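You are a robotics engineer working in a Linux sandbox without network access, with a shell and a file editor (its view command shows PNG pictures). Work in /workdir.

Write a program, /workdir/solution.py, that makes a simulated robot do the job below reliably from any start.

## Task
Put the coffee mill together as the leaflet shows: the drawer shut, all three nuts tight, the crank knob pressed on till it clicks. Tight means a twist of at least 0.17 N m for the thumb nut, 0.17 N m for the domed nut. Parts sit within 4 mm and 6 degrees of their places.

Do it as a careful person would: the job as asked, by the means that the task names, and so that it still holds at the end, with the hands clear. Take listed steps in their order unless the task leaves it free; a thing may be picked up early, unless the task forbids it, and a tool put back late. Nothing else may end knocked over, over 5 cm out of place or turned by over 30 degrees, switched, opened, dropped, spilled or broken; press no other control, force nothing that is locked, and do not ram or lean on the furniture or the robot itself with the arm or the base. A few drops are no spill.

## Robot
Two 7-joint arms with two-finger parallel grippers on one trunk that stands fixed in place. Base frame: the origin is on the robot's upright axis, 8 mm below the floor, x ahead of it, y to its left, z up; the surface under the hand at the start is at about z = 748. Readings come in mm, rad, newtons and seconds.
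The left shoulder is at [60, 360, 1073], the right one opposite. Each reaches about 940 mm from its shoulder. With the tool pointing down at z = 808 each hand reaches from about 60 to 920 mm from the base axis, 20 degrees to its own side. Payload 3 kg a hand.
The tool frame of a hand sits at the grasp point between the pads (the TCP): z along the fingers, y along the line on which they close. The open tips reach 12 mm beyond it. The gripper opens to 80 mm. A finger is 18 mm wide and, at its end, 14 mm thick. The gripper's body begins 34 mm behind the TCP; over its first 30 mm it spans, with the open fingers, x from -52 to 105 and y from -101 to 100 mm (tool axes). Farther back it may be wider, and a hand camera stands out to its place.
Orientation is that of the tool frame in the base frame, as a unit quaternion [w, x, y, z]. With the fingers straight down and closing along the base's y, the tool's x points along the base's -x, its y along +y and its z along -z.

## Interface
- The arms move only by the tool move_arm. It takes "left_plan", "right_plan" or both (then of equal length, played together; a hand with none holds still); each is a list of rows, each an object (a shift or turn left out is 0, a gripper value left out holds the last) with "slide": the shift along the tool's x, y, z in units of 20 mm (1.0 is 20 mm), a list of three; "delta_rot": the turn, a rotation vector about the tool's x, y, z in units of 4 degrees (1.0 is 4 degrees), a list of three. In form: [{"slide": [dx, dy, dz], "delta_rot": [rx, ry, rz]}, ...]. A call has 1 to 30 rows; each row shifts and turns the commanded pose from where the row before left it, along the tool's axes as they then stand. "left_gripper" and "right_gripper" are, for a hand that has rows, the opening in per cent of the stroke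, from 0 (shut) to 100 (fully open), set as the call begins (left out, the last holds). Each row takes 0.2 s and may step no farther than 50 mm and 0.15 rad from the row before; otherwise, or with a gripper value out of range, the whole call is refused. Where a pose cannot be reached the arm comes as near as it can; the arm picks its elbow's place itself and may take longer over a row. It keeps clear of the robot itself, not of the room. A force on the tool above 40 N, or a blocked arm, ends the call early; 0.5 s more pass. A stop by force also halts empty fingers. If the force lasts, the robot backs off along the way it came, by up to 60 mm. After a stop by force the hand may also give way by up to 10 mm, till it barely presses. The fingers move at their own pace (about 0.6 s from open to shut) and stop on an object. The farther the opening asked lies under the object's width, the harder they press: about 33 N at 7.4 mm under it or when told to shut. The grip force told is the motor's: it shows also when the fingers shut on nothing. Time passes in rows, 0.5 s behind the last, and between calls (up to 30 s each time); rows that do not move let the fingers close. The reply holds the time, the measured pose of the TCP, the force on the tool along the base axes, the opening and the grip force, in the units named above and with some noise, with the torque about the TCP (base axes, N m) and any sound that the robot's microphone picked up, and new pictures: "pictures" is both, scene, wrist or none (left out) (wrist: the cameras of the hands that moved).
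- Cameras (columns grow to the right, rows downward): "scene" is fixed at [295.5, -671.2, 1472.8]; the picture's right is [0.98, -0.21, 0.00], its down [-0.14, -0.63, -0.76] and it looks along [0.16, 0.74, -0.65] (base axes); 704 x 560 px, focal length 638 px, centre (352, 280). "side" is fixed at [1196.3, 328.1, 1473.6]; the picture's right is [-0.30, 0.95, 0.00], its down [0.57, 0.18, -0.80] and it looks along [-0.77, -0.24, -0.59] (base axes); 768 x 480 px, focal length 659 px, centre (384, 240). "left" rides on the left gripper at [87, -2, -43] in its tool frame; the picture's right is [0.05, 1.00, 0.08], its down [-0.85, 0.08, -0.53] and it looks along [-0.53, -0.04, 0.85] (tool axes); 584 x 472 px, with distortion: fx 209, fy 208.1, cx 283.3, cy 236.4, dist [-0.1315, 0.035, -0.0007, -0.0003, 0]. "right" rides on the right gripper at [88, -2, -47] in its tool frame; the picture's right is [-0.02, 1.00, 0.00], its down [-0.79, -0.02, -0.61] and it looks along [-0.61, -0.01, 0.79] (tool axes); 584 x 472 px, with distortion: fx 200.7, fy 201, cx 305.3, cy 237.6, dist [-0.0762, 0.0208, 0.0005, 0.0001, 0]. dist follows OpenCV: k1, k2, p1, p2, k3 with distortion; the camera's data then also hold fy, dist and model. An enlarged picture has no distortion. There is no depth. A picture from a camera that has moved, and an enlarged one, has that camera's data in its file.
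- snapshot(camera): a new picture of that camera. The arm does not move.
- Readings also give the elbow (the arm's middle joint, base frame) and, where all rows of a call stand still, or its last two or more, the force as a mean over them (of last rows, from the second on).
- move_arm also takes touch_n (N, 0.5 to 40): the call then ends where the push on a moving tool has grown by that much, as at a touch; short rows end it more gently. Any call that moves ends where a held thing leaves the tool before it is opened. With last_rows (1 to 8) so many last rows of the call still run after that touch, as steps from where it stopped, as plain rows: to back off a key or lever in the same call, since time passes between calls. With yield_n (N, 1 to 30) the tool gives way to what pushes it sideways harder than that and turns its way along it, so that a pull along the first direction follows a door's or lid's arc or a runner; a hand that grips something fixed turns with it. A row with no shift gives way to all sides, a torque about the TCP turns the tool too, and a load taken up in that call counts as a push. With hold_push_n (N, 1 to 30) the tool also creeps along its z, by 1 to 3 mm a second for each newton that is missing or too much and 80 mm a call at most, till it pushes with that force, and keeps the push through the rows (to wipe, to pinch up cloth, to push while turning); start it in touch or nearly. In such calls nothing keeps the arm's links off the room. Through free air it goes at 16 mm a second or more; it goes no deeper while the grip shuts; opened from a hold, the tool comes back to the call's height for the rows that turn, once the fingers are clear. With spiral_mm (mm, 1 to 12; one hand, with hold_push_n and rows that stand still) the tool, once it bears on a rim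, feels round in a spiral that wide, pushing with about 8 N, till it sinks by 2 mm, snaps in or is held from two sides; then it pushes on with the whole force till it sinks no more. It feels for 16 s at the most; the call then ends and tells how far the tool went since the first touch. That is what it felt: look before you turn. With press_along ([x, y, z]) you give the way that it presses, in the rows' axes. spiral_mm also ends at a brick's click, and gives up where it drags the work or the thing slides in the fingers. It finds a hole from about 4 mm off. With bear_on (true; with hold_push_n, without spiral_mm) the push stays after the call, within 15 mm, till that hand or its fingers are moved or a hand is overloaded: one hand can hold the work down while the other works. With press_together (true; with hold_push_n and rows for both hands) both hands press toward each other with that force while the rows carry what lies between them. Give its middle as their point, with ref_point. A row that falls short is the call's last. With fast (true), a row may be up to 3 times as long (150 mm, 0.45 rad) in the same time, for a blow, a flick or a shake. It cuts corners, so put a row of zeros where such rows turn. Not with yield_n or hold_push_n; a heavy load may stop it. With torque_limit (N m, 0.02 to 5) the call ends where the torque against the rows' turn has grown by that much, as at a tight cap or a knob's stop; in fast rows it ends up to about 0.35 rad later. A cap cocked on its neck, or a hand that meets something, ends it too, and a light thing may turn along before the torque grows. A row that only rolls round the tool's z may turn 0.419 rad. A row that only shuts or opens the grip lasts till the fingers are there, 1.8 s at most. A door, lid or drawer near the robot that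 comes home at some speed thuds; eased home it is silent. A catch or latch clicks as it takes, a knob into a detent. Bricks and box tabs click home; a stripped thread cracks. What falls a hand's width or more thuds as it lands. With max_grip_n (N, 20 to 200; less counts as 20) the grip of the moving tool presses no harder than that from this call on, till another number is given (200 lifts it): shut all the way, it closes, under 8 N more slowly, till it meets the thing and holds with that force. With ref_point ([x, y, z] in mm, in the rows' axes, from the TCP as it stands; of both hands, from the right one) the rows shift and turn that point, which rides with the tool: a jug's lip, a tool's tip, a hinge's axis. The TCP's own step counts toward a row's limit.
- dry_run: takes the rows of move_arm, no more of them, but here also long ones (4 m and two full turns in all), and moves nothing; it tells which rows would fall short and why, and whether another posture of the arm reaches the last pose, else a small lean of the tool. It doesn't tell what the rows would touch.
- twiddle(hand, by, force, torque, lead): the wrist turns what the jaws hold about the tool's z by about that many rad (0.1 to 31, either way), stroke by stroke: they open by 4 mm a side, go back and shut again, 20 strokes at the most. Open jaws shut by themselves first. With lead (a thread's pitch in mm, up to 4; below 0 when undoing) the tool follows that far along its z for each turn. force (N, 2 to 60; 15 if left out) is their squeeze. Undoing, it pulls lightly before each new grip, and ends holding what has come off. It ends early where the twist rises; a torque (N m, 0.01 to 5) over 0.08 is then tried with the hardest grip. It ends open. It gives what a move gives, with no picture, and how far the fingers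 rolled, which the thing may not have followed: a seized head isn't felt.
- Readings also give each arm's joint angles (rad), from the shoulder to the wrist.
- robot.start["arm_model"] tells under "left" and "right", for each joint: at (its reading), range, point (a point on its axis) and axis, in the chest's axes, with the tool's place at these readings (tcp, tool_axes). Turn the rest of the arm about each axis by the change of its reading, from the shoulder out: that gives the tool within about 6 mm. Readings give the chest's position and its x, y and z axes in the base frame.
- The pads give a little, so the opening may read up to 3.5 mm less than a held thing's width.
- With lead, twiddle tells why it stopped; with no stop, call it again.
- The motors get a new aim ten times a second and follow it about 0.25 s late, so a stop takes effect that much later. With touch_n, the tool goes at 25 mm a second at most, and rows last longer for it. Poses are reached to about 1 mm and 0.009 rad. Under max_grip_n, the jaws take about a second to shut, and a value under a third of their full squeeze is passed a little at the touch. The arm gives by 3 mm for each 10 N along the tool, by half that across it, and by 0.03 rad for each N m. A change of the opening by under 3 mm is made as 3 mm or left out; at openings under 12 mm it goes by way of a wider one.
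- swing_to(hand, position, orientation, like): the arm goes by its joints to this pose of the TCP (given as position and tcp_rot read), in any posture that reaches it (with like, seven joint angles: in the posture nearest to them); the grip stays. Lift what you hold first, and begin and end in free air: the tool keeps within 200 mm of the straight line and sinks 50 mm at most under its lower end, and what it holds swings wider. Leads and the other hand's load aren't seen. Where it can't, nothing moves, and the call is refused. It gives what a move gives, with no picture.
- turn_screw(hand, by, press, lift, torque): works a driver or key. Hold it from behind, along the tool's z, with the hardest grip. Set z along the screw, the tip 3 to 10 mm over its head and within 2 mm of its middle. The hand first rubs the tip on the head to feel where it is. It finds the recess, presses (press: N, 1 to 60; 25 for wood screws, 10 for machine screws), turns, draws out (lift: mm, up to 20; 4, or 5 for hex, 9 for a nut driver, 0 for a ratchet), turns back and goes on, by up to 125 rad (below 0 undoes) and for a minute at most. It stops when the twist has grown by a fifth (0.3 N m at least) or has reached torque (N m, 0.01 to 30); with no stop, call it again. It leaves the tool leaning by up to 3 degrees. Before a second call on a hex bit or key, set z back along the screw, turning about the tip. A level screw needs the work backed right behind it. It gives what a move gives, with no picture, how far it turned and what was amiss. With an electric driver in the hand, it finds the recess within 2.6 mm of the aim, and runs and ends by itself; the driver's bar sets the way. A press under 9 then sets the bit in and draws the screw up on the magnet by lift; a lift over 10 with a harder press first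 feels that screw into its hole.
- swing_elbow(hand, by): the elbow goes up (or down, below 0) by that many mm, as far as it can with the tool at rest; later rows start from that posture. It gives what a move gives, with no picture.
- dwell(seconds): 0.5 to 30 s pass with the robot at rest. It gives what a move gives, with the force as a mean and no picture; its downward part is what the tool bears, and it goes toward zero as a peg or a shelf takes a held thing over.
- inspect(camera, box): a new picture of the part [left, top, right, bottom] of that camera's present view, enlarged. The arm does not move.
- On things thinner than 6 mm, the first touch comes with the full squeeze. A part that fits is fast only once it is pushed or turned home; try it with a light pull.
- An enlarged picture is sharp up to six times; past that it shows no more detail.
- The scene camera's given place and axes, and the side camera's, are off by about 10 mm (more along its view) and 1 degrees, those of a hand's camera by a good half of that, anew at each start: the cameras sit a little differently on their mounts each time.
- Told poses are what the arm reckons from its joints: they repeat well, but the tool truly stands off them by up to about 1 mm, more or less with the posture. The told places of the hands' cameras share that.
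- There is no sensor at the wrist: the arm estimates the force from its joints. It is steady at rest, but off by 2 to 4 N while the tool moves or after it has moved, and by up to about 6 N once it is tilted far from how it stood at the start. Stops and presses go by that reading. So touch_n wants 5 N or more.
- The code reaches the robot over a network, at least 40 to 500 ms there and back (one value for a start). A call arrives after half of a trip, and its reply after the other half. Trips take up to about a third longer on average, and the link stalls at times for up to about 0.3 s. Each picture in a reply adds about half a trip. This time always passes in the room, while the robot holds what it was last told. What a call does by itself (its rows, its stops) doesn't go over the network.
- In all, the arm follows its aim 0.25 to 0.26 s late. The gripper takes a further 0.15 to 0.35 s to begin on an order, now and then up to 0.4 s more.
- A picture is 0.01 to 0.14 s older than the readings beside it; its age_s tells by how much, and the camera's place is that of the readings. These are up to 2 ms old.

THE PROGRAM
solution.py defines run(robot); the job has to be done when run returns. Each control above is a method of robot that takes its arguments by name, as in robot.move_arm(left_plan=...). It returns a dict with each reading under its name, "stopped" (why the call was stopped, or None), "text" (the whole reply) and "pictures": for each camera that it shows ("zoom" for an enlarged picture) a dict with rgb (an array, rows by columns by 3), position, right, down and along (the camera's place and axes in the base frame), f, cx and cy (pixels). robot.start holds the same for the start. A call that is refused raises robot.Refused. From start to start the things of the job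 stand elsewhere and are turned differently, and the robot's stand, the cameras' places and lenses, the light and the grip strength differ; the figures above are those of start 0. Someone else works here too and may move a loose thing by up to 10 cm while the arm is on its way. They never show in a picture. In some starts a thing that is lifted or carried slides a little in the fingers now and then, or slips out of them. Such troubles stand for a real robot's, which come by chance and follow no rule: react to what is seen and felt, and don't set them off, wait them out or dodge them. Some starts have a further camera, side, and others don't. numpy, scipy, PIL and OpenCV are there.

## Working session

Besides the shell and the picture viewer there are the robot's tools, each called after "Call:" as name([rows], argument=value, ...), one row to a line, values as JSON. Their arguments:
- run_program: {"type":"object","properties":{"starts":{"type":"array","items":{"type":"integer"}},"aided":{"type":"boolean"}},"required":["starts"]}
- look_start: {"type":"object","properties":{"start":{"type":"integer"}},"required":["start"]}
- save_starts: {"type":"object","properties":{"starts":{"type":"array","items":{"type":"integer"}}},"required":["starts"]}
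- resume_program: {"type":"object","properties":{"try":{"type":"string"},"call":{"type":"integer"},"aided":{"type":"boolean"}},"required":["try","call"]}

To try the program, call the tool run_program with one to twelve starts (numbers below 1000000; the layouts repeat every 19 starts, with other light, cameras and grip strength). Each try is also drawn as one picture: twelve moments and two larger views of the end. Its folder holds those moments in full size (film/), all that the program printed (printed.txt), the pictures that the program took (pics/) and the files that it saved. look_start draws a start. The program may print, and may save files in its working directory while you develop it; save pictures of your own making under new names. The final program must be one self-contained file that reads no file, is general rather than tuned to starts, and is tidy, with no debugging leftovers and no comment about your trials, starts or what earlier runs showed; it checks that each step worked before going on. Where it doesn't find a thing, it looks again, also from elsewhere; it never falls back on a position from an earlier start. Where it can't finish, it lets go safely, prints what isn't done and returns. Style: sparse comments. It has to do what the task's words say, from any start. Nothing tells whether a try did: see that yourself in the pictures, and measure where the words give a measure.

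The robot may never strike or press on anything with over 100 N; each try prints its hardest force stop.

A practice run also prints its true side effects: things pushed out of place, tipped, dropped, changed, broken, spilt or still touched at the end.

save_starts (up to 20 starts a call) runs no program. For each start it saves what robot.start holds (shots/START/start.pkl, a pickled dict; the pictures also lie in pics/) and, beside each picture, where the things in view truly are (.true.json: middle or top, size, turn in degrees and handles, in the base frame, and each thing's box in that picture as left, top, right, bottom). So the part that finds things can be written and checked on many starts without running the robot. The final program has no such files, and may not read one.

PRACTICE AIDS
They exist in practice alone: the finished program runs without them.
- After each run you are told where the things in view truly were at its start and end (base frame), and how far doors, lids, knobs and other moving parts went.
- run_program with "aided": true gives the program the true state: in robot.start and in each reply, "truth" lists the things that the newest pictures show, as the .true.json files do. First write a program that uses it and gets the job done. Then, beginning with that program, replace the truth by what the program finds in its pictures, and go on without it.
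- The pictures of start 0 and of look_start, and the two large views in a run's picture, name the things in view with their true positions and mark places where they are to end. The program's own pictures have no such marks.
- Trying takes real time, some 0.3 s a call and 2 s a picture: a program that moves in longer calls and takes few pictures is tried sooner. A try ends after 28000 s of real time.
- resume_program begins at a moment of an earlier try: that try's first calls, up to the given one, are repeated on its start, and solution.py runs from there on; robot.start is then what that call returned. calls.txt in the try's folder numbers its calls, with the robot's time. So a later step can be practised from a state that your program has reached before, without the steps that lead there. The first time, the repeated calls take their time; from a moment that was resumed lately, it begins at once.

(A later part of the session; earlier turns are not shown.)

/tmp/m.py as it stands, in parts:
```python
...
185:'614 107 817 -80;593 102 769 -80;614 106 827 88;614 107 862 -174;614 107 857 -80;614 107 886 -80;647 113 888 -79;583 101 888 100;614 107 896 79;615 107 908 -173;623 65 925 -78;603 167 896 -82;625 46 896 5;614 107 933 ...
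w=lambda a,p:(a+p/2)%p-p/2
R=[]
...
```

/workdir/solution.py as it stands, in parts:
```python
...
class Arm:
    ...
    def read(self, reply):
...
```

Call:
run_program(starts=[186,187,188,189,190,191,192,193,194,195,196,197])

```text
start 186: the program ran to its end; ended at 1877 s after 989 calls; force stops 0; side effects: none; picture: runs/078_start186/film.png
truly, at the start (base frame, mm): mill case middle [535.0, 180.0, 818.0], turned -66.0 degrees; grounds drawer middle [426.0, 335.0, 761.0], turned 79.0 degrees; burr ring middle [663.0, 472.0, 755.0], turned 140.0 degrees; burr spindle middle [665.0, 365.0, 807.0], turned 16.0 degrees; bean hopper middle [462.0, 465.0, 762.0], turned 102.0 degrees; bridge bar middle [637.0, 38.0, 756.0], turned -78.0 degrees; half lid middle [595.0, -167.0, 750.0], turned -124.0 degrees; half lid middle [448.0, -97.0, 750.0], turned 137.0 degrees; spacer sleeve middle [659.0, 210.0, 745.0], turned -33.0 degrees; setting ring middle [391.0, 86.0, 742.0], turned 130.0 degrees; crank arm middle [736.0, -155.0, 751.0], turned -61.0 degrees; thumb nut middle [444.0, 117.0, 745.0], turned -115.0 degrees; thumb nut middle [481.0, 35.0, 745.0], turned -107.0 degrees; domed nut middle [707.0, -189.0, 748.0], turned 127.0 degrees; crank knob middle [348.0, -8.0, 752.0], turned -47.0 degrees; spindle holder middle [543.0, 389.0, 750.0], turned -46.0 degrees
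truly, at the end (base frame, mm): mill case middle [534.0, 221.0, 818.0], turned -81.0 degrees; grounds drawer middle [514.0, 218.0, 773.0], turned -81.0 degrees; burr ring middle [534.0, 221.0, 827.0], turned 116.0 degrees; burr spindle middle [534.0, 221.0, 859.0], turned 4.0 degrees; bean hopper middle [535.0, 221.0, 854.0], turned 38.0 degrees; bridge bar middle [534.0, 221.0, 881.0], turned -81.0 degrees; half lid middle [505.0, 216.0, 883.0], turned 99.0 degrees; half lid middle [565.0, 226.0, 883.0], turned -81.0 degrees; spacer sleeve middle [534.0, 221.0, 891.0], turned -71.0 degrees; setting ring middle [534.0, 221.0, 902.0], turned -173.0 degrees; crank arm middle [541.0, 182.0, 918.0], turned -80.0 degrees; thumb nut middle [543.0, 164.0, 891.0], turned -1.0 degrees; thumb nut middle [525.0, 277.0, 891.0], turned -23.0 degrees; domed nut middle [534.0, 221.0, 926.0], turned 70.0 degrees; crank knob middle [549.0, 139.0, 933.0], turned -99.0 degrees; spindle holder middle [543.0, 389.0, 750.0], turned -46.0 degrees
The mill is put together.

start 187: the program ran to its end; ended at 1968 s after 1115 calls; force stops 0; side effects: none; picture: runs/078_start187/film.png
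truly, at the start (base frame, mm): mill case middle [620.0, 184.0, 817.0], turned -76.0 degrees; grounds drawer middle [474.0, 303.0, 758.0], turned -95.0 degrees; burr ring middle [684.0, 497.0, 751.0], turned 104.0 degrees; burr spindle middle [495.0, 168.0, 805.0], turned 82.0 degrees; bean hopper middle [549.0, 481.0, 759.0], turned 118.0 degrees; bridge bar middle [672.0, -37.0, 752.0], turned -50.0 degrees; half lid middle [512.0, -148.0, 747.0], turned -166.0 degrees; half lid middle [616.0, -210.0, 747.0], turned -12.0 degrees; spacer sleeve middle [618.0, 299.0, 741.0], turned 168.0 degrees; setting ring middle [788.0, -116.0, 739.0], turned 152.0 degrees; crank arm middle [473.0, 21.0, 747.0], turned 96.0 degrees; thumb nut middle [522.0, 28.0, 741.0], turned -145.0 degrees; thumb nut middle [405.0, 191.0, 741.0], turned 177.0 degrees; domed nut middle [499.0, 79.0, 744.0], turned -121.0 degrees; crank knob middle [659.0, 76.0, 749.0], turned 12.0 degrees; parts rest middle [660.0, -42.0, 742.0], turned -55.0 degrees
truly, at the end (base frame, mm): mill case middle [560.0, 184.0, 817.0], turned -120.0 degrees; grounds drawer middle [542.0, 195.0, 770.0], turned -120.0 degrees; burr ring middle [561.0, 183.0, 826.0], turned 58.0 degrees; burr spindle middle [560.0, 184.0, 860.0], turned 145.0 degrees; bean hopper middle [561.0, 183.0, 855.0], turned 73.0 degrees; bridge bar middle [560.0, 184.0, 883.0], turned -120.0 degrees; half lid middle [533.0, 199.0, 885.0], turned 60.0 degrees; half lid middle [588.0, 168.0, 885.0], turned -121.0 degrees; spacer sleeve middle [560.0, 184.0, 894.0], turned -133.0 degrees; setting ring middle [560.0, 184.0, 905.0], turned -122.0 degrees; crank arm middle [540.0, 148.0, 921.0], turned -119.0 degrees; thumb nut middle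 [530.0, 132.0, 893.0], turned -147.0 degrees; thumb nut middle [590.0, 236.0, 893.0], turned 86.0 degrees; domed nut middle [560.0, 184.0, 929.0], turned 56.0 degrees; crank knob middle [518.0, 109.0, 937.0], turned 93.0 degrees
the left arm stopped: out of reach; trying again
The mill is put together.

start 188: the program ran to its end; ended at 1755 s after 1115 calls; force stops 0; side effects: none; picture: runs/078_start188/film.png
truly, at the start (base frame, mm): mill case middle [483.0, 63.0, 832.0], turned -108.0 degrees; grounds drawer middle [479.0, 256.0, 772.0], turned 148.0 degrees; burr ring middle [595.0, 352.0, 765.0], turned 69.0 degrees; burr spindle middle [768.0, 278.0, 821.0], turned -161.0 degrees; bean hopper middle [457.0, 473.0, 773.0], turned -130.0 degrees; bridge bar middle [597.0, -126.0, 766.0], turned 76.0 degrees; half lid middle [531.0, -330.0, 761.0], turned 162.0 degrees; half lid middle [316.0, -184.0, 761.0], turned -15.0 degrees; spacer sleeve middle [350.0, 165.0, 755.0], turned -166.0 degrees; setting ring middle [397.0, -91.0, 752.0], turned 116.0 degrees; crank arm middle [654.0, 12.0, 761.0], turned -104.0 degrees; thumb nut middle [459.0, -239.0, 755.0], turned 61.0 degrees; thumb nut middle [419.0, -195.0, 755.0], turned -80.0 degrees; domed nut middle [682.0, -153.0, 758.0], turned 21.0 degrees; crank knob middle [356.0, -275.0, 763.0], turned 115.0 degrees; parts rest middle [557.0, -132.0, 755.0], turned -114.0 degrees
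truly, at the end (base frame, mm): mill case middle [484.0, 61.0, 832.0], turned -152.0 degrees; grounds drawer middle [474.0, 81.0, 784.0], turned -152.0 degrees; burr ring middle [484.0, 61.0, 842.0], turned 6.0 degrees; burr spindle middle [484.0, 61.0, 877.0], turned -156.0 degrees; bean hopper middle [484.0, 61.0, 871.0], turned -147.0 degrees; bridge bar middle [484.0, 61.0, 900.0], turned 28.0 degrees; half lid middle [468.0, 90.0, 902.0], turned 29.0 degrees; half lid middle [499.0, 33.0, 902.0], turned -152.0 degrees; spacer sleeve middle [484.0, 61.0, 911.0], turned 172.0 degrees; setting ring middle [484.0, 61.0, 922.0], turned 116.0 degrees; crank arm middle [447.0, 41.0, 939.0], turned -152.0 degrees; thumb nut middle [430.0, 32.0, 911.0], turned 21.0 degrees; thumb nut middle [538.0, 90.0, 911.0], turned -134.0 degrees; domed nut middle [484.0, 61.0, 947.0], turned -41.0 degrees; crank knob middle [406.0, 20.0, 955.0], turned 148.0 degrees
the right arm stopped: the held thing left the tool; trying again
The mill is put together.

start 189: the program ran to its end; ended at 1912 s after 1181 calls; force stops 0; side effects: none; picture: runs/078_start189/film.png
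truly, at the start (base frame, mm): mill case middle [558.0, -43.0, 823.0], turned -99.0 degrees; grounds drawer middle [521.0, 179.0, 767.0], turned -8.0 degrees; burr ring middle [682.0, 195.0, 760.0], turned -99.0 degrees; burr spindle middle [787.0, 26.0, 812.0], turned -91.0 degrees; bean hopper middle [646.0, 347.0, 767.0], turned 69.0 degrees; bridge bar middle [586.0, -280.0, 761.0], turned -129.0 degrees; half lid middle [388.0, -25.0, 755.0], turned 16.0 degrees; half lid middle [472.0, -422.0, 755.0], turned -76.0 degrees; spacer sleeve middle [345.0, -296.0, 750.0], turned 127.0 degrees; setting ring middle [713.0, -62.0, 747.0], turned -38.0 degrees; crank arm middle [697.0, -172.0, 756.0], turned 170.0 degrees; thumb nut middle [348.0, -180.0, 750.0], turned -75.0 degrees; thumb nut middle [401.0, 113.0, 750.0], turned -111.0 degrees; domed nut middle [682.0, -349.0, 753.0], turned -43.0 degrees; crank knob middle [332.0, -130.0, 757.0], turned 171.0 degrees; parts rest middle [566.0, -263.0, 750.0], turned -129.0 degrees
truly, at the end (base frame, mm): mill case middle [597.0, -61.0, 823.0], turned -99.0 degrees; grounds drawer middle [575.0, -57.0, 778.0], turned -99.0 degrees; burr ring middle [597.0, -61.0, 833.0], turned -106.0 degrees; burr spindle middle [597.0, -61.0, 865.0], turned -104.0 degrees; bean hopper middle [596.0, -61.0, 860.0], turned 30.0 degrees; bridge bar middle [598.0, -61.0, 888.0], turned -99.0 degrees; half lid middle [627.0, -66.0, 890.0], turned -99.0 degrees; half lid middle [566.0, -56.0, 890.0], turned 82.0 degrees; spacer sleeve middle [598.0, -61.0, 898.0], turned -171.0 degrees; setting ring middle [597.0, -61.0, 909.0], turned -11.0 degrees; crank arm middle [592.0, -101.0, 925.0], turned -98.0 degrees; thumb nut middle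 [588.0, -118.0, 898.0], turned -171.0 degrees; thumb nut middle [606.0, -4.0, 898.0], turned 127.0 degrees; domed nut middle [597.0, -61.0, 932.0], turned 58.0 degrees; crank knob middle [586.0, -144.0, 940.0], turned -115.0 degrees; parts rest middle [566.0, -263.0, 750.0], turned -129.0 degrees
the left arm stopped: the held thing left the tool; trying again
the fingers lost the thumb nut; trying again
the left arm stopped: the held thing left the tool; trying again
The mill is put together.

start 190: the program ran to its end; ended at 2415 s after 1255 calls; force stops 0; side effects: none; picture: runs/078_start190/film.png
truly, at the start (base frame, mm): mill case middle [518.0, 129.0, 829.0], turned -87.0 degrees; grounds drawer middle [349.0, 480.0, 771.0], turned 56.0 degrees; burr ring middle [494.0, 494.0, 764.0], turned -21.0 degrees; burr spindle middle [474.0, 357.0, 818.0], turned 75.0 degrees; bean hopper middle [331.0, 234.0, 771.0], turned -78.0 degrees; bridge bar middle [586.0, -109.0, 765.0], turned -116.0 degrees; half lid middle [371.0, -138.0, 760.0], turned -104.0 degrees; half lid middle [730.0, -178.0, 760.0], turned -74.0 degrees; spacer sleeve middle [336.0, -11.0, 754.0], turned 142.0 degrees; setting ring middle [647.0, 134.0, 752.0], turned -1.0 degrees; crank arm middle [301.0, 41.0, 760.0], turned -98.0 degrees; thumb nut middle [667.0, 73.0, 754.0], turned 68.0 degrees; thumb nut middle [616.0, -193.0, 754.0], turned 39.0 degrees; domed nut middle [665.0, -218.0, 757.0], turned 74.0 degrees; crank knob middle [476.0, -273.0, 762.0], turned -137.0 degrees; spindle holder middle [489.0, 286.0, 759.0], turned -61.0 degrees
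truly, at the end (base frame, mm): mill case middle [530.0, 173.0, 829.0], turned -68.0 degrees; grounds drawer middle [510.0, 165.0, 783.0], turned -68.0 degrees; burr ring middle [530.0, 173.0, 838.0], turned -28.0 degrees; burr spindle middle [530.0, 173.0, 872.0], turned 19.0 degrees; bean hopper middle [530.0, 173.0, 867.0], turned -86.0 degrees; bridge bar middle [531.0, 172.0, 895.0], turned -68.0 degrees; half lid middle [560.0, 184.0, 897.0], turned -68.0 degrees; half lid middle [502.0, 161.0, 897.0], turned 113.0 degrees; spacer sleeve middle [530.0, 172.0, 905.0], turned -149.0 degrees; setting ring middle [531.0, 172.0, 916.0], turned 21.0 degrees; crank arm middle [547.0, 135.0, 932.0], turned -66.0 degrees; thumb nut middle [553.0, 118.0, 905.0], turned 33.0 degrees; thumb nut middle [508.0, 227.0, 905.0], turned 17.0 degrees; domed nut middle [530.0, 173.0, 940.0], turned -100.0 degrees; crank knob middle [566.0, 94.0, 948.0], turned -97.0 degrees; spindle holder middle [489.0, 286.0, 759.0], turned -61.0 degrees
the left arm stopped: the held thing left the tool; trying again
found no way to get at the lid; trying again
found no way to get at the lid; trying again
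the lid lies otherwise than it seemed to; trying again
the lid lies otherwise than it seemed to; trying again
the right arm stopped: the held thing left the tool; trying again
the left arm stopped: the held thing left the tool; trying again
The mill is put together.

start 191: the program ran to its end; ended at 1631 s after 976 calls; force stops 0; side effects: none; picture: runs/078_start191/film.png
truly, at the start (base frame, mm): mill case middle [610.0, 125.0, 822.0], turned -95.0 degrees; grounds drawer middle [584.0, 478.0, 766.0], turned -170.0 degrees; burr ring middle [789.0, 188.0, 759.0], turned -124.0 degrees; burr spindle middle [560.0, 317.0, 811.0], turned 86.0 degrees; bean hopper middle [445.0, 126.0, 766.0], turned -29.0 degrees; bridge bar middle [718.0, -79.0, 760.0], turned -87.0 degrees; half lid middle [542.0, -227.0, 755.0], turned 30.0 degrees; half lid middle [477.0, -8.0, 755.0], turned 3.0 degrees; spacer sleeve middle [771.0, 118.0, 749.0], turned -163.0 degrees; setting ring middle [461.0, -62.0, 747.0], turned 29.0 degrees; crank arm middle [779.0, -23.0, 755.0], turned -57.0 degrees; thumb nut middle [565.0, -37.0, 749.0], turned 109.0 degrees; thumb nut middle [426.0, 237.0, 749.0], turned 125.0 degrees; domed nut middle [716.0, -251.0, 752.0], turned -141.0 degrees; crank knob middle [457.0, -261.0, 757.0], turned -90.0 degrees; parts rest middle [692.0, -81.0, 750.0], turned -87.0 degrees
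truly, at the end (base frame, mm): mill case middle [610.0, 127.0, 822.0], turned -95.0 degrees; grounds drawer middle [590.0, 130.0, 777.0], turned -95.0 degrees; burr ring middle [610.0, 127.0, 831.0], turned -160.0 degrees; burr spindle middle [610.0, 128.0, 863.0], turned 80.0 degrees; bean hopper middle [610.0, 128.0, 858.0], turned 11.0 degrees; bridge bar middle [610.0, 128.0, 885.0], turned -95.0 degrees; half lid middle [580.0, 131.0, 887.0], turned 85.0 degrees; half lid middle [640.0, 125.0, 887.0], turned -95.0 degrees; spacer sleeve middle [610.0, 128.0, 895.0], turned 114.0 degrees; setting ring middle [610.0, 128.0, 906.0], turned 84.0 degrees; crank arm middle [607.0, 88.0, 922.0], turned -94.0 degrees; thumb nut middle [605.0, 70.0, 895.0], turned -151.0 degrees; thumb nut middle [615.0, 184.0, 895.0], turned -152.0 degrees; domed nut middle [610.0, 128.0, 929.0], turned 165.0 degrees; crank knob middle [604.0, 45.0, 937.0], turned -110.0 degrees
The mill is put together.

start 192: the program ran to its end; ended at 2237 s after 1217 calls; force stops 0; side effects: none; picture: runs/078_start192/film.png
truly, at the start (base frame, mm): mill case middle [587.0, 279.0, 817.0], turned 17.0 degrees; grounds drawer middle [388.0, 633.0, 757.0], turned 137.0 degrees; burr ring middle [619.0, 422.0, 750.0], turned -173.0 degrees; burr spindle middle [583.0, 497.0, 806.0], turned 70.0 degrees; bean hopper middle [303.0, 387.0, 758.0], turned 23.0 degrees; bridge bar middle [615.0, -17.0, 751.0], turned -90.0 degrees; half lid middle [350.0, -90.0, 746.0], turned 45.0 degrees; half lid middle [422.0, 60.0, 746.0], turned -24.0 degrees; spacer sleeve middle [321.0, 90.0, 740.0], turned 125.0 degrees; setting ring middle [373.0, 276.0, 737.0], turned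 -105.0 degrees; crank arm middle [606.0, -191.0, 746.0], turned -116.0 degrees; thumb nut middle [439.0, 199.0, 740.0], turned -102.0 degrees; thumb nut middle [324.0, -2.0, 740.0], turned -59.0 degrees; domed nut middle [363.0, 184.0, 743.0], turned 23.0 degrees; crank knob middle [617.0, 154.0, 748.0], turned -8.0 degrees; parts rest middle [597.0, -5.0, 740.0], turned -49.0 degrees
truly, at the end (base frame, mm): mill case middle [588.0, 304.0, 817.0], turned -28.0 degrees; grounds drawer middle [578.0, 284.0, 769.0], turned -28.0 degrees; burr ring middle [588.0, 304.0, 827.0], turned -137.0 degrees; burr spindle middle [588.0, 304.0, 862.0], turned 60.0 degrees; bean hopper middle [588.0, 305.0, 857.0], turned 72.0 degrees; bridge bar middle [588.0, 304.0, 886.0], turned -28.0 degrees; half lid middle [573.0, 275.0, 888.0], turned 152.0 degrees; half lid middle [604.0, 333.0, 888.0], turned -27.0 degrees; spacer sleeve middle [588.0, 304.0, 896.0], turned 113.0 degrees; setting ring middle [588.0, 304.0, 908.0], turned -117.0 degrees; crank arm middle [627.0, 286.0, 925.0], turned -24.0 degrees; thumb nut middle [642.0, 275.0, 896.0], turned -165.0 degrees; thumb nut middle [533.0, 332.0, 896.0], turned -116.0 degrees; domed nut middle [588.0, 304.0, 933.0], turned 161.0 degrees; crank knob middle [669.0, 267.0, 941.0], turned -125.0 degrees; spindle holder middle [506.0, 453.0, 745.0], turned -30.0 degrees
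the crank does not point the way of the leaflet; trying again
The mill is put together.

start 193: the program ran to its end; ended at 1813 s after 974 calls; force stops 0; side effects: none; picture: runs/078_start193/film.png
truly, at the start (base frame, mm): mill case middle [460.0, 325.0, 813.0], turned -102.0 degrees; grounds drawer middle [272.0, 669.0, 756.0], turned 169.0 degrees; burr ring middle [613.0, 344.0, 749.0], turned -152.0 degrees; burr spindle middle [615.0, 576.0, 802.0], turned 170.0 degrees; bean hopper middle [345.0, 489.0, 756.0], turned 49.0 degrees; bridge bar middle [607.0, 143.0, 750.0], turned -83.0 degrees; half lid middle [423.0, -77.0, 745.0], turned 4.0 degrees; half lid middle [552.0, -156.0, 745.0], turned -99.0 degrees; spacer sleeve middle [733.0, 41.0, 739.0], turned -136.0 degrees; setting ring middle [486.0, 189.0, 737.0], turned 119.0 degrees; crank arm middle [327.0, 319.0, 745.0], turned 60.0 degrees; thumb nut middle [639.0, -32.0, 739.0], turned -95.0 degrees; thumb nut middle [678.0, 218.0, 739.0], turned 165.0 degrees; domed nut middle [357.0, 69.0, 742.0], turned 177.0 degrees; crank knob middle [550.0, 0.0, 747.0], turned -4.0 degrees; parts rest middle [581.0, 140.0, 739.0], turned -83.0 degrees
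truly, at the end (base frame, mm): mill case middle [480.0, 367.0, 813.0], turned -27.0 degrees; grounds drawer middle [471.0, 347.0, 767.0], turned -27.0 degrees; burr ring middle [480.0, 366.0, 823.0], turned -43.0 degrees; burr spindle middle [480.0, 367.0, 856.0], turned 149.0 degrees; bean hopper middle [480.0, 367.0, 851.0], turned 39.0 degrees; bridge bar middle [480.0, 367.0, 879.0], turned -27.0 degrees; half lid middle [494.0, 395.0, 880.0], turned -27.0 degrees; half lid middle [467.0, 339.0, 880.0], turned 153.0 degrees; spacer sleeve middle [480.0, 367.0, 889.0], turned -135.0 degrees; setting ring middle [480.0, 367.0, 900.0], turned 153.0 degrees; crank arm middle [517.0, 349.0, 916.0], turned -26.0 degrees; thumb nut middle [532.0, 340.0, 889.0], turned 16.0 degrees; thumb nut middle [428.0, 393.0, 889.0], turned -112.0 degrees; domed nut middle [480.0, 367.0, 924.0], turned 144.0 degrees; crank knob middle [556.0, 330.0, 931.0], turned 125.0 degrees
The mill is put together.

start 194: the program ran to its end; ended at 1868 s after 1021 calls; force stops 0; side effects: none; picture: runs/078_start194/film.png
truly, at the start (base frame, mm): mill case middle [639.0, 319.0, 833.0], turned 3.0 degrees; grounds drawer middle [431.0, 212.0, 773.0], turned -33.0 degrees; burr ring middle [585.0, 566.0, 766.0], turned 1.0 degrees; burr spindle middle [595.0, 179.0, 822.0], turned -92.0 degrees; bean hopper middle [397.0, 615.0, 774.0], turned -15.0 degrees; bridge bar middle [661.0, 88.0, 767.0], turned -71.0 degrees; half lid middle [584.0, -120.0, 761.0], turned 4.0 degrees; half lid middle [424.0, -195.0, 761.0], turned 142.0 degrees; spacer sleeve middle [478.0, 350.0, 756.0], turned 138.0 degrees; setting ring middle [749.0, 91.0, 753.0], turned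 -89.0 degrees; crank arm middle [523.0, 82.0, 762.0], turned 155.0 degrees; thumb nut middle [346.0, 180.0, 756.0], turned -133.0 degrees; thumb nut middle [445.0, 64.0, 756.0], turned 39.0 degrees; domed nut middle [321.0, 341.0, 759.0], turned 61.0 degrees; crank knob middle [526.0, -6.0, 764.0], turned 50.0 degrees; spindle holder middle [541.0, 479.0, 761.0], turned -99.0 degrees
truly, at the end (base frame, mm): mill case middle [640.0, 320.0, 833.0], turned -87.0 degrees; grounds drawer middle [618.0, 319.0, 785.0], turned -87.0 degrees; burr ring middle [640.0, 319.0, 843.0], turned -11.0 degrees; burr spindle middle [640.0, 320.0, 878.0], turned -91.0 degrees; bean hopper middle [640.0, 320.0, 873.0], turned -58.0 degrees; bridge bar middle [640.0, 319.0, 902.0], turned -87.0 degrees; half lid middle [608.0, 318.0, 904.0], turned 93.0 degrees; half lid middle [673.0, 322.0, 904.0], turned -86.0 degrees; spacer sleeve middle [640.0, 319.0, 913.0], turned 143.0 degrees; setting ring middle [641.0, 320.0, 924.0], turned -89.0 degrees; crank arm middle [643.0, 277.0, 941.0], turned -86.0 degrees; thumb nut middle [637.0, 381.0, 913.0], turned -29.0 degrees; thumb nut middle [644.0, 258.0, 913.0], turned 122.0 degrees; domed nut middle [640.0, 320.0, 949.0], turned -76.0 degrees; crank knob middle [647.0, 230.0, 957.0], turned 165.0 degrees; spindle holder middle [541.0, 479.0, 761.0], turned -99.0 degrees
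The mill is put together.

start 195: the program ran to its end; ended at 1660 s after 1012 calls; force stops 0; side effects: none; picture: runs/078_start195/film.png
truly, at the start (base frame, mm): mill case middle [557.0, 62.0, 819.0], turned 22.0 degrees; grounds drawer middle [466.0, 265.0, 759.0], turned -46.0 degrees; burr ring middle [485.0, 464.0, 752.0], turned 44.0 degrees; burr spindle middle [643.0, 383.0, 808.0], turned -39.0 degrees; bean hopper middle [624.0, 503.0, 759.0], turned -94.0 degrees; bridge bar middle [633.0, -176.0, 752.0], turned -96.0 degrees; half lid middle [390.0, -334.0, 747.0], turned -109.0 degrees; half lid middle [540.0, -349.0, 747.0], turned 69.0 degrees; spacer sleeve middle [400.0, -28.0, 742.0], turned -178.0 degrees; setting ring middle [506.0, -96.0, 739.0], turned 6.0 degrees; crank arm middle [766.0, 61.0, 748.0], turned -64.0 degrees; thumb nut middle [568.0, -56.0, 742.0], turned -109.0 degrees; thumb nut middle [407.0, 122.0, 742.0], turned -41.0 degrees; domed nut middle [666.0, -374.0, 745.0], turned 118.0 degrees; crank knob middle [766.0, -33.0, 749.0], turned 119.0 degrees; parts rest middle [607.0, -173.0, 741.0], turned -96.0 degrees
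truly, at the end (base frame, mm): mill case middle [559.0, 121.0, 819.0], turned 37.0 degrees; grounds drawer middle [572.0, 102.0, 771.0], turned 37.0 degrees; burr ring middle [558.0, 121.0, 829.0], turned -24.0 degrees; burr spindle middle [558.0, 120.0, 864.0], turned -58.0 degrees; bean hopper middle [559.0, 121.0, 859.0], turned -119.0 degrees; bridge bar middle [559.0, 120.0, 888.0], turned -143.0 degrees; half lid middle [540.0, 146.0, 890.0], turned 37.0 degrees; half lid middle [578.0, 95.0, 890.0], turned -143.0 degrees; spacer sleeve middle [559.0, 121.0, 899.0], turned -157.0 degrees; setting ring middle [559.0, 120.0, 911.0], turned 35.0 degrees; crank arm middle [593.0, 147.0, 928.0], turned 37.0 degrees; thumb nut middle [509.0, 84.0, 899.0], turned 8.0 degrees; thumb nut middle [608.0, 158.0, 899.0], turned 63.0 degrees; domed nut middle [558.0, 120.0, 936.0], turned -155.0 degrees; crank knob middle [630.0, 174.0, 944.0], turned 100.0 degrees
the thumb nut is not where it was; trying again
The mill is put together.

start 196: the program ran to its end; ended at 1749 s after 989 calls; force stops 0; side effects: none; picture: runs/078_start196/film.png
truly, at the start (base frame, mm): mill case middle [712.0, 102.0, 817.0], turned 135.0 degrees; grounds drawer middle [402.0, 289.0, 757.0], turned -70.0 degrees; burr ring middle [465.0, 106.0, 750.0], turned -66.0 degrees; burr spindle middle [562.0, 164.0, 806.0], turned 44.0 degrees; bean hopper middle [439.0, 489.0, 757.0], turned 162.0 degrees; bridge bar middle [604.0, -101.0, 751.0], turned -62.0 degrees; half lid middle [453.0, -297.0, 745.0], turned -71.0 degrees; half lid middle [659.0, -322.0, 745.0], turned -120.0 degrees; spacer sleeve middle [730.0, -106.0, 740.0], turned 41.0 degrees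; setting ring middle [516.0, 46.0, 737.0], turned 119.0 degrees; crank arm middle [504.0, 7.0, 751.0], turned -109.0 degrees; thumb nut middle [844.0, -130.0, 740.0], turned 33.0 degrees; thumb nut middle [532.0, 257.0, 740.0], turned 77.0 degrees; domed nut middle [825.0, -35.0, 743.0], turned 143.0 degrees; crank knob middle [403.0, -35.0, 747.0], turned 128.0 degrees; parts rest middle [579.0, -114.0, 740.0], turned -62.0 degrees
truly, at the end (base frame, mm): mill case middle [652.0, 81.0, 817.0], turned 31.0 degrees; grounds drawer middle [664.0, 62.0, 769.0], turned 31.0 degrees; burr ring middle [652.0, 81.0, 827.0], turned -141.0 degrees; burr spindle middle [652.0, 81.0, 862.0], turned 26.0 degrees; bean hopper middle [652.0, 81.0, 857.0], turned 147.0 degrees; bridge bar middle [652.0, 81.0, 886.0], turned -149.0 degrees; half lid middle [635.0, 109.0, 888.0], turned 30.0 degrees; half lid middle [669.0, 54.0, 888.0], turned -149.0 degrees; spacer sleeve middle [652.0, 81.0, 896.0], turned 67.0 degrees; setting ring middle [652.0, 81.0, 908.0], turned 28.0 degrees; crank arm middle [689.0, 103.0, 925.0], turned 31.0 degrees; thumb nut middle [599.0, 49.0, 896.0], turned -138.0 degrees; thumb nut middle [705.0, 112.0, 896.0], turned 178.0 degrees; domed nut middle [652.0, 81.0, 933.0], turned 152.0 degrees; crank knob middle [728.0, 127.0, 941.0], turned 121.0 degrees
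The mill is put together.

start 197: the program ran to its end; ended at 1986 s after 1044 calls; force stops 0; side effects: none; picture: runs/078_start197/film.png
truly, at the start (base frame, mm): mill case middle [615.0, 67.0, 816.0], turned 161.0 degrees; grounds drawer middle [403.0, 168.0, 759.0], turned 65.0 degrees; burr ring middle [731.0, 357.0, 752.0], turned -26.0 degrees; burr spindle middle [648.0, 384.0, 805.0], turned 67.0 degrees; bean hopper middle [366.0, 326.0, 759.0], turned -172.0 degrees; bridge bar middle [645.0, -127.0, 753.0], turned -94.0 degrees; half lid middle [615.0, -312.0, 748.0], turned -156.0 degrees; half lid middle [526.0, -354.0, 748.0], turned -109.0 degrees; spacer sleeve middle [341.0, -16.0, 742.0], turned 109.0 degrees; setting ring middle [437.0, -51.0, 740.0], turned -75.0 degrees; crank arm middle [354.0, -339.0, 748.0], turned 123.0 degrees; thumb nut middle [714.0, -188.0, 742.0], turned 5.0 degrees; thumb nut middle [380.0, -327.0, 742.0], turned 94.0 degrees; domed nut middle [526.0, 133.0, 745.0], turned 178.0 degrees; crank knob middle [443.0, -225.0, 750.0], turned -95.0 degrees; spindle holder middle [564.0, 233.0, 747.0], turned -126.0 degrees
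truly, at the end (base frame, mm): mill case middle [674.0, 66.0, 816.0], turned -79.0 degrees; grounds drawer middle [653.0, 61.0, 770.0], turned -79.0 degrees; burr ring middle [674.0, 66.0, 826.0], turned -34.0 degrees; burr spindle middle [674.0, 66.0, 859.0], turned 6.0 degrees; bean hopper middle [674.0, 66.0, 854.0], turned 157.0 degrees; bridge bar middle [674.0, 65.0, 882.0], turned -79.0 degrees; half lid middle [644.0, 60.0, 883.0], turned 101.0 degrees; half lid middle [705.0, 72.0, 883.0], turned -79.0 degrees; spacer sleeve middle [674.0, 65.0, 892.0], turned 179.0 degrees; setting ring middle [674.0, 66.0, 903.0], turned 8.0 degrees; crank arm middle [682.0, 25.0, 919.0], turned -78.0 degrees; thumb nut middle [685.0, 9.0, 892.0], turned 125.0 degrees; thumb nut middle [663.0, 124.0, 892.0], turned -149.0 degrees; domed nut middle [674.0, 66.0, 927.0], turned 48.0 degrees; crank knob middle [691.0, -18.0, 934.0], turned -153.0 degrees
the hopper is not where it was; trying again
the domed nut is not tight; trying again
The mill is put together.
```

```bash
cd /workdir && cmp solution.py keep/final_4.py && echo same && python3 - <<'EOF'
import re
s=open('/workdir/keep/m.py').read()
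new='''D={
186:'534 221 818 -81;514 218 773 -81;534 221 827 116;534 221 859 4;535 221 854 38;534 221 881 -81;505 216 883 99;565 226 883 -81;534 221 891 -71;534 221 902 -173;541 182 918 -80;543 164 891 -1;525 277 891 -23;534 221 926 70;549 139 933 -99',
187:'560 184 817 -120;542 195 770 -120;561 183 826 58;560 184 860 145;561 183 855 73;560 184 883 -120;533 199 885 60;588 168 885 -121;560 184 894 -133;560 184 905 -122;540 148 921 -119;530 132 893 -147;590 236 893 86;560 184 929 56;518 109 937 93',
188:'484 61 832 -152;474 81 784 -152;484 61 842 6;484 61 877 -156;484 61 871 -147;484 61 900 28;468 90 902 29;499 33 902 -152;484 61 911 172;484 61 922 116;447 41 939 -152;430 32 911 21;538 90 911 -134;484 61 947 -41;406 20 955 148',
189:'597 -61 823 -99;575 -57 778 -99;597 -61 833 -106;597 -61 865 -104;596 -61 860 30;598 -61 888 -99;627 -66 890 -99;566 -56 890 82;598 -61 898 -171;597 -61 909 -11;592 -101 925 -98;588 -118 898 -171;606 -4 898 127;597 -61 932 58;586 -144 940 -115',
190:'530 173 829 -68;510 165 783 -68;530 173 838 -28;530 173 872 19;530 173 867 -86;531 172 895 -68;560 184 897 -68;502 161 897 113;530 172 905 -149;531 172 916 21;547 135 932 -66;553 118 905 33;508 227 905 17;530 173 940 -100;566 94 948 -97',
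191:'610 127 822 -95;590 130 777 -95;610 127 831 -160;610 128 863 80;610 128 858 11;610 128 885 -95;580 131 887 85;640 125 887 -95;610 128 895 114;610 128 906 84;607 88 922 -94;605 70 895 -151;615 184 895 -152;610 128 929 165;604 45 937 -110',
192:'588 304 817 -28;578 284 769 -28;588 304 827 -137;588 304 862 60;588 305 857 72;588 304 886 -28;573 275 888 152;604 333 888 -27;588 304 896 113;588 304 908 -117;627 286 925 -24;642 275 896 -165;533 332 896 -116;588 304 933 161;669 267 941 -125',
193:'480 367 813 -27;471 347 767 -27;480 366 823 -43;480 367 856 149;480 367 851 39;480 367 879 -27;494 395 880 -27;467 339 880 153;480 367 889 -135;480 367 900 153;517 349 916 -26;532 340 889 16;428 393 889 -112;480 367 924 144;556 330 931 125',
194:'640 320 833 -87;618 319 785 -87;640 319 843 -11;640 320 878 -91;640 320 873 -58;640 319 902 -87;608 318 904 93;673 322 904 -86;640 319 913 143;641 320 924 -89;643 277 941 -86;637 381 913 -29;644 258 913 122;640 320 949 -76;647 230 957 165',
195:'559 121 819 37;572 102 771 37;558 121 829 -24;558 120 864 -58;559 121 859 -119;559 120 888 -143;540 146 890 37;578 95 890 -143;559 121 899 -157;559 120 911 35;593 147 928 37;509 84 899 8;608 158 899 63;558 120 936 -155;630 174 944 100',
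196:'652 81 817 31;664 62 769 31;652 81 827 -141;652 81 862 26;652 81 857 147;652 81 886 -149;635 109 888 30;669 54 888 -149;652 81 896 67;652 81 908 28;689 103 925 31;599 49 896 -138;705 112 896 178;652 81 933 152;728 127 941 121',
197:'674 66 816 -79;653 61 770 -79;674 66 826 -34;674 66 859 6;674 66 854 157;674 65 882 -79;644 60 883 101;705 72 883 -79;674 65 892 179;674 66 903 8;682 25 919 -78;685 9 892 125;663 124 892 -149;674 66 927 48;691 -18 934 -153'}
'''
s=s[:s.index('D={')]+new+s[s.index('w=lambda'):]
open('/tmp/m78.py','w').write(s)
EOF
python3 /tmp/m78.py; ls runs/078_start192; for s in $(seq 186 197); do echo "== $s"; cat runs/078_start$s/printed.txt | cut -c1-200; done
```

```text
same
186 0.962 drawer [ -0.2 -21.  -46.8] knob [ 86.7   2.1 119.6] nut z [ 75.9  75.9 112.3] yaw off: bridge 0.0 lids [0. 0.] crank 1.0 spindle -5.0 setring -2.0
187 1.009 drawer [ -0.5 -20.9 -46.6] knob [ 85.2   1.1 118.9] nut z [ 75.3  75.3 111. ] yaw off: bridge 0.0 lids [ 0. -1.] crank 1.0 spindle -5.0 setring -2.0
188 1.03 drawer [ -0.5 -21.7 -46.6] knob [ 85.5  -0.4 119.4] nut z [ 76.7  76.7 111.6] yaw off: bridge 0.0 lids [1. 0.] crank 0.0 spindle -4.0 setring -2.0
189 0.97 drawer [ -0.5 -23.  -46.4] knob [ 86.3   2.2 120.6] nut z [ 77.3  77.3 112.4] yaw off: bridge 0.0 lids [0. 1.] crank 1.0 spindle -5.0 setring -2.0
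190 0.991 drawer [ -0.1 -21.7 -46.4] knob [ 87.5   3.8 120.1] nut z [ 76.7  76.7 112. ] yaw off: bridge 0.0 lids [0. 1.] crank 2.0 spindle -3.0 setring -1.0
191 0.962 drawer [ -1.3 -21.  -46.8] knob [ 85.5   1.2 119.6] nut z [ 75.9  75.9 111.3] yaw off: bridge 0.0 lids [0. 0.] crank 1.0 spindle -5.0 setring -1.0
192 1.034 drawer [  0.5 -21.6 -46.4] knob [ 86.    5.2 120. ] nut z [ 76.4  76.4 112.2] yaw off: bridge 0.0 lids [0. 1.] crank 4.0 spindle -2.0 setring 1.0
193 0.981 drawer [  1.1 -22.3 -46.9] knob [ 86.2   1.6 120.3] nut z [ 77.5  77.5 113.2] yaw off: bridge 0.0 lids [0. 0.] crank 1.0 spindle -4.0 setring 0.0
194 1.035 drawer [ -0.1 -21.3 -46.4] knob [ 87.2   2.2 119.8] nut z [ 77.3  77.3 112. ] yaw off: bridge 0.0 lids [0. 1.] crank 1.0 spindle -4.0 setring -2.0
195 1.039 drawer [ -1.  -22.1 -46.2] knob [ 85.3  -0.4 120.3] nut z [ 77.   77.  112.6] yaw off: bridge 0.0 lids [0. 0.] crank 0.0 spindle -5.0 setring -2.0
196 1.036 drawer [  0.5 -21.7 -46.3] knob [ 85.7   0.3 119.7] nut z [ 76.2  76.2 111.9] yaw off: bridge 0.0 lids [-1.  0.] crank 0.0 spindle -5.0 setring -3.0
197 0.984 drawer [  0.9 -21.9 -46.8] knob [ 87.1   0.7 119.9] nut z [ 77.2  77.2 112.8] yaw off: bridge 0.0 lids [0. 0.] crank 1.0 spindle -5.0 setring -3.0
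case [0. 0. 0.] 0.0
drawer [ -0.2 -21.7 -46.5] 1.5
ring [0.  0.  9.7] 1.6
spindle [ 0.   0.  43.4] 1.4
hopper [ 0.   0.  38.4] 1.6
bridge [ 0.   0.  66.6] 1.5
lid [ 0.3 31.4 68.3] 1.9
lid [-0.1 31.7 68.3] 1.3
sleeve [ 0.   0.  76.7] 1.3
setring [ 0.   0.  87.9] 1.4
crank [ 41.5   0.7 104.3] 1.7
tnut [59.5  0.  76.7] 1.4
tnut [59.5 -0.1 76.7] 1.4
dnut [  0.    0.  112.1] 1.5
knob [ 86.1   1.4 119.9] 3.8
calls.txt
film
film.png
pics
printed.txt
solution.py
== 186
The mill is put together.
== 187
the left arm stopped: out of reach; trying again
The mill is put together.
== 188
the right arm stopped: the held thing left the tool; trying again
The mill is put together.
== 189
the left arm stopped: the held thing left the tool; trying again
the fingers lost the thumb nut; trying again
the left arm stopped: the held thing left the tool; trying again
The mill is put together.
== 190
the left arm stopped: the held thing left the tool; trying again
found no way to get at the lid; trying again
found no way to get at the lid; trying again
the lid lies otherwise than it seemed to; trying again
the lid lies otherwise than it seemed to; trying again
the right arm stopped: the held thing left the tool; trying again
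the left arm stopped: the held thing left the tool; trying again
The mill is put together.
== 191
The mill is put together.
== 192
the crank does not point the way of the leaflet; trying again
The mill is put together.
== 193
The mill is put together.
== 194
The mill is put together.
== 195
the thumb nut is not where it was; trying again
The mill is put together.
== 196
The mill is put together.
== 197
the hopper is not where it was; trying again
the domed nut is not tight; trying again
The mill is put together.
```

View /workdir/runs/078_start192/film.png

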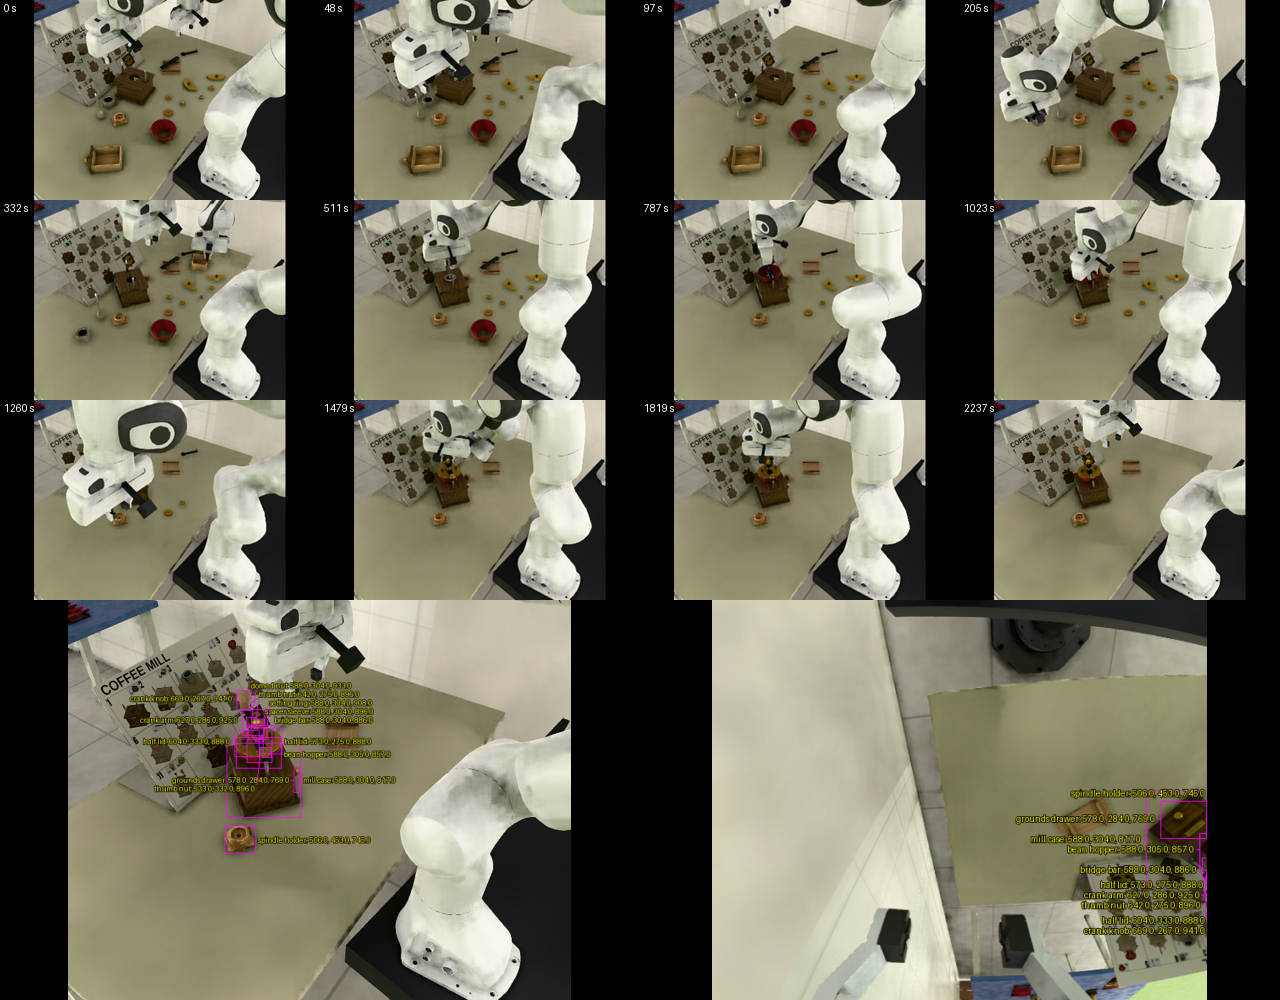

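```bash
cd /workdir && ls -la --time-style=full-iso runs/078_start197/film.png; wc -l runs/078_start192/calls.txt; tail -260 runs/078_start192/calls.txt | cut -c1-110 | awk 'NR%1==0' | grep -v "inspect\|snapshot" | tail -190
```

```text
-rw-r--r-- 1 agent agent 1311148 1970-01-01 00:00:00.000000000 +0000 runs/078_start197/film.png
1217 runs/078_start192/calls.txt
959 1824.9 s move_arm
962 1828.0 s move_arm
964 1830.5 s move_arm
965 1833.7 s move_arm
966 1836.8 s move_arm
967 1838.5 s move_arm
968 1840.5 s move_arm
969 1842.3 s move_arm
972 1844.7 s move_arm
975 1847.8 s move_arm
977 1850.1 s move_arm
978 1853.4 s move_arm
979 1856.3 s move_arm
980 1858.0 s move_arm
981 1860.0 s move_arm
982 1861.9 s move_arm
985 1864.2 s move_arm
988 1867.3 s move_arm
990 1869.8 s move_arm
991 1873.0 s move_arm
992 1875.8 s move_arm
993 1877.6 s move_arm
994 1879.6 s move_arm
995 1881.5 s move_arm
998 1885.6 s move_arm
999 1887.9 s swing_to
1000 1893.5 s move_arm
1002 1896.4 s move_arm
1004 1898.4 s move_arm
1005 1902.1 s move_arm
1006 1903.3 s move_arm
1007 1904.5 s move_arm
1008 1906.6 s move_arm
1010 1909.2 s move_arm
1011 1912.5 s move_arm
1013 1914.3 s move_arm
1014 1916.2 s move_arm
1015 1918.6 s move_arm
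1016 1920.5 s move_arm
1017 1922.5 s move_arm
1018 1928.1 s move_arm
1020 1930.9 s move_arm
1022 1932.7 s move_arm
1023 1936.6 s move_arm
1024 1937.8 s move_arm
1025 1939.1 s move_arm
1026 1941.2 s move_arm
1028 1943.8 s move_arm
1029 1945.0 s move_arm
1030 1946.5 s move_arm
1031 1953.0 s move_arm
1035 1956.5 s move_arm
1038 1961.0 s move_arm
1039 1962.2 s move_arm
1040 1963.5 s move_arm
1041 1967.9 s move_arm
1042 1969.5 s move_arm
1043 1971.5 s move_arm
1045 1973.8 s move_arm
1048 1981.0 s move_arm
1049 1983.1 s move_arm
1050 1987.5 s move_arm
1053 1990.6 s move_arm
1055 1993.2 s move_arm
1056 1994.4 s move_arm
1057 1995.7 s move_arm
1058 1999.1 s move_arm
1059 2001.4 s move_arm
1061 2003.7 s move_arm
1064 2007.4 s move_arm
1067 2009.7 s move_arm
1070 2012.8 s move_arm
1072 2015.2 s move_arm
1073 2018.4 s move_arm
1074 2021.2 s move_arm
1075 2022.6 s move_arm
1076 2024.7 s move_arm
1077 2026.1 s move_arm
1080 2028.5 s move_arm
1083 2031.5 s move_arm
1085 2034.1 s move_arm
1086 2037.4 s move_arm
1087 2040.2 s move_arm
1088 2041.7 s move_arm
1089 2043.8 s move_arm
1090 2045.6 s move_arm
1093 2047.9 s move_arm
1096 2051.0 s move_arm
1098 2053.6 s move_arm
1099 2056.8 s move_arm
1100 2059.8 s move_arm
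1101 2061.5 s move_arm
1102 2063.6 s move_arm
1103 2065.5 s move_arm
1106 2067.8 s move_arm
1109 2070.9 s move_arm
1111 2073.4 s move_arm
1112 2076.8 s move_arm
1113 2079.6 s move_arm
1114 2081.6 s move_arm
1115 2083.6 s move_arm
1116 2085.5 s move_arm
1119 2087.8 s move_arm
1122 2090.9 s move_arm
1124 2093.4 s move_arm
1125 2096.7 s move_arm
1126 2099.5 s move_arm
1127 2101.2 s move_arm
1128 2103.2 s move_arm
1129 2105.1 s move_arm
1132 2107.5 s move_arm
1135 2110.5 s move_arm
1137 2113.1 s move_arm
1138 2116.3 s move_arm
1139 2119.4 s move_arm
1140 2120.8 s move_arm
1141 2122.8 s move_arm
1142 2124.0 s move_arm
1143 2126.6 s move_arm
1144 2129.6 s move_arm
1145 2130.9 s move_arm
1146 2132.6 s move_arm
1149 2134.9 s move_arm
1152 2138.0 s move_arm
1154 2140.6 s move_arm
1155 2143.9 s move_arm
1156 2146.7 s move_arm
1157 2148.1 s move_arm
1158 2150.2 s move_arm
1159 2151.6 s move_arm
1162 2154.0 s move_arm
1165 2157.1 s move_arm
1167 2159.5 s move_arm
1168 2162.8 s move_arm
1169 2165.8 s move_arm
1170 2167.5 s move_arm
1171 2169.5 s move_arm
1172 2171.0 s move_arm
1175 2173.3 s move_arm
1178 2176.3 s move_arm
1180 2178.9 s move_arm
1181 2182.2 s move_arm
1182 2185.1 s move_arm
1183 2186.9 s move_arm
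1184 2188.9 s move_arm
1185 2190.8 s move_arm
1188 2193.1 s move_arm
1191 2196.2 s move_arm
1193 2198.6 s move_arm
1194 2201.8 s move_arm
1195 2204.7 s move_arm
1196 2206.4 s move_arm
1197 2208.3 s move_arm
1198 2210.3 s move_arm
1201 2212.6 s move_arm
1204 2215.7 s move_arm
1206 2218.3 s move_arm
1207 2221.6 s move_arm
1208 2224.4 s move_arm
1209 2225.8 s move_arm
1210 2227.9 s move_arm
1211 2229.7 s move_arm
1214 2232.0 s move_arm
1215 2233.2 s move_arm
1216 2235.0 s move_arm
1217 2236.8 s swing_to
```

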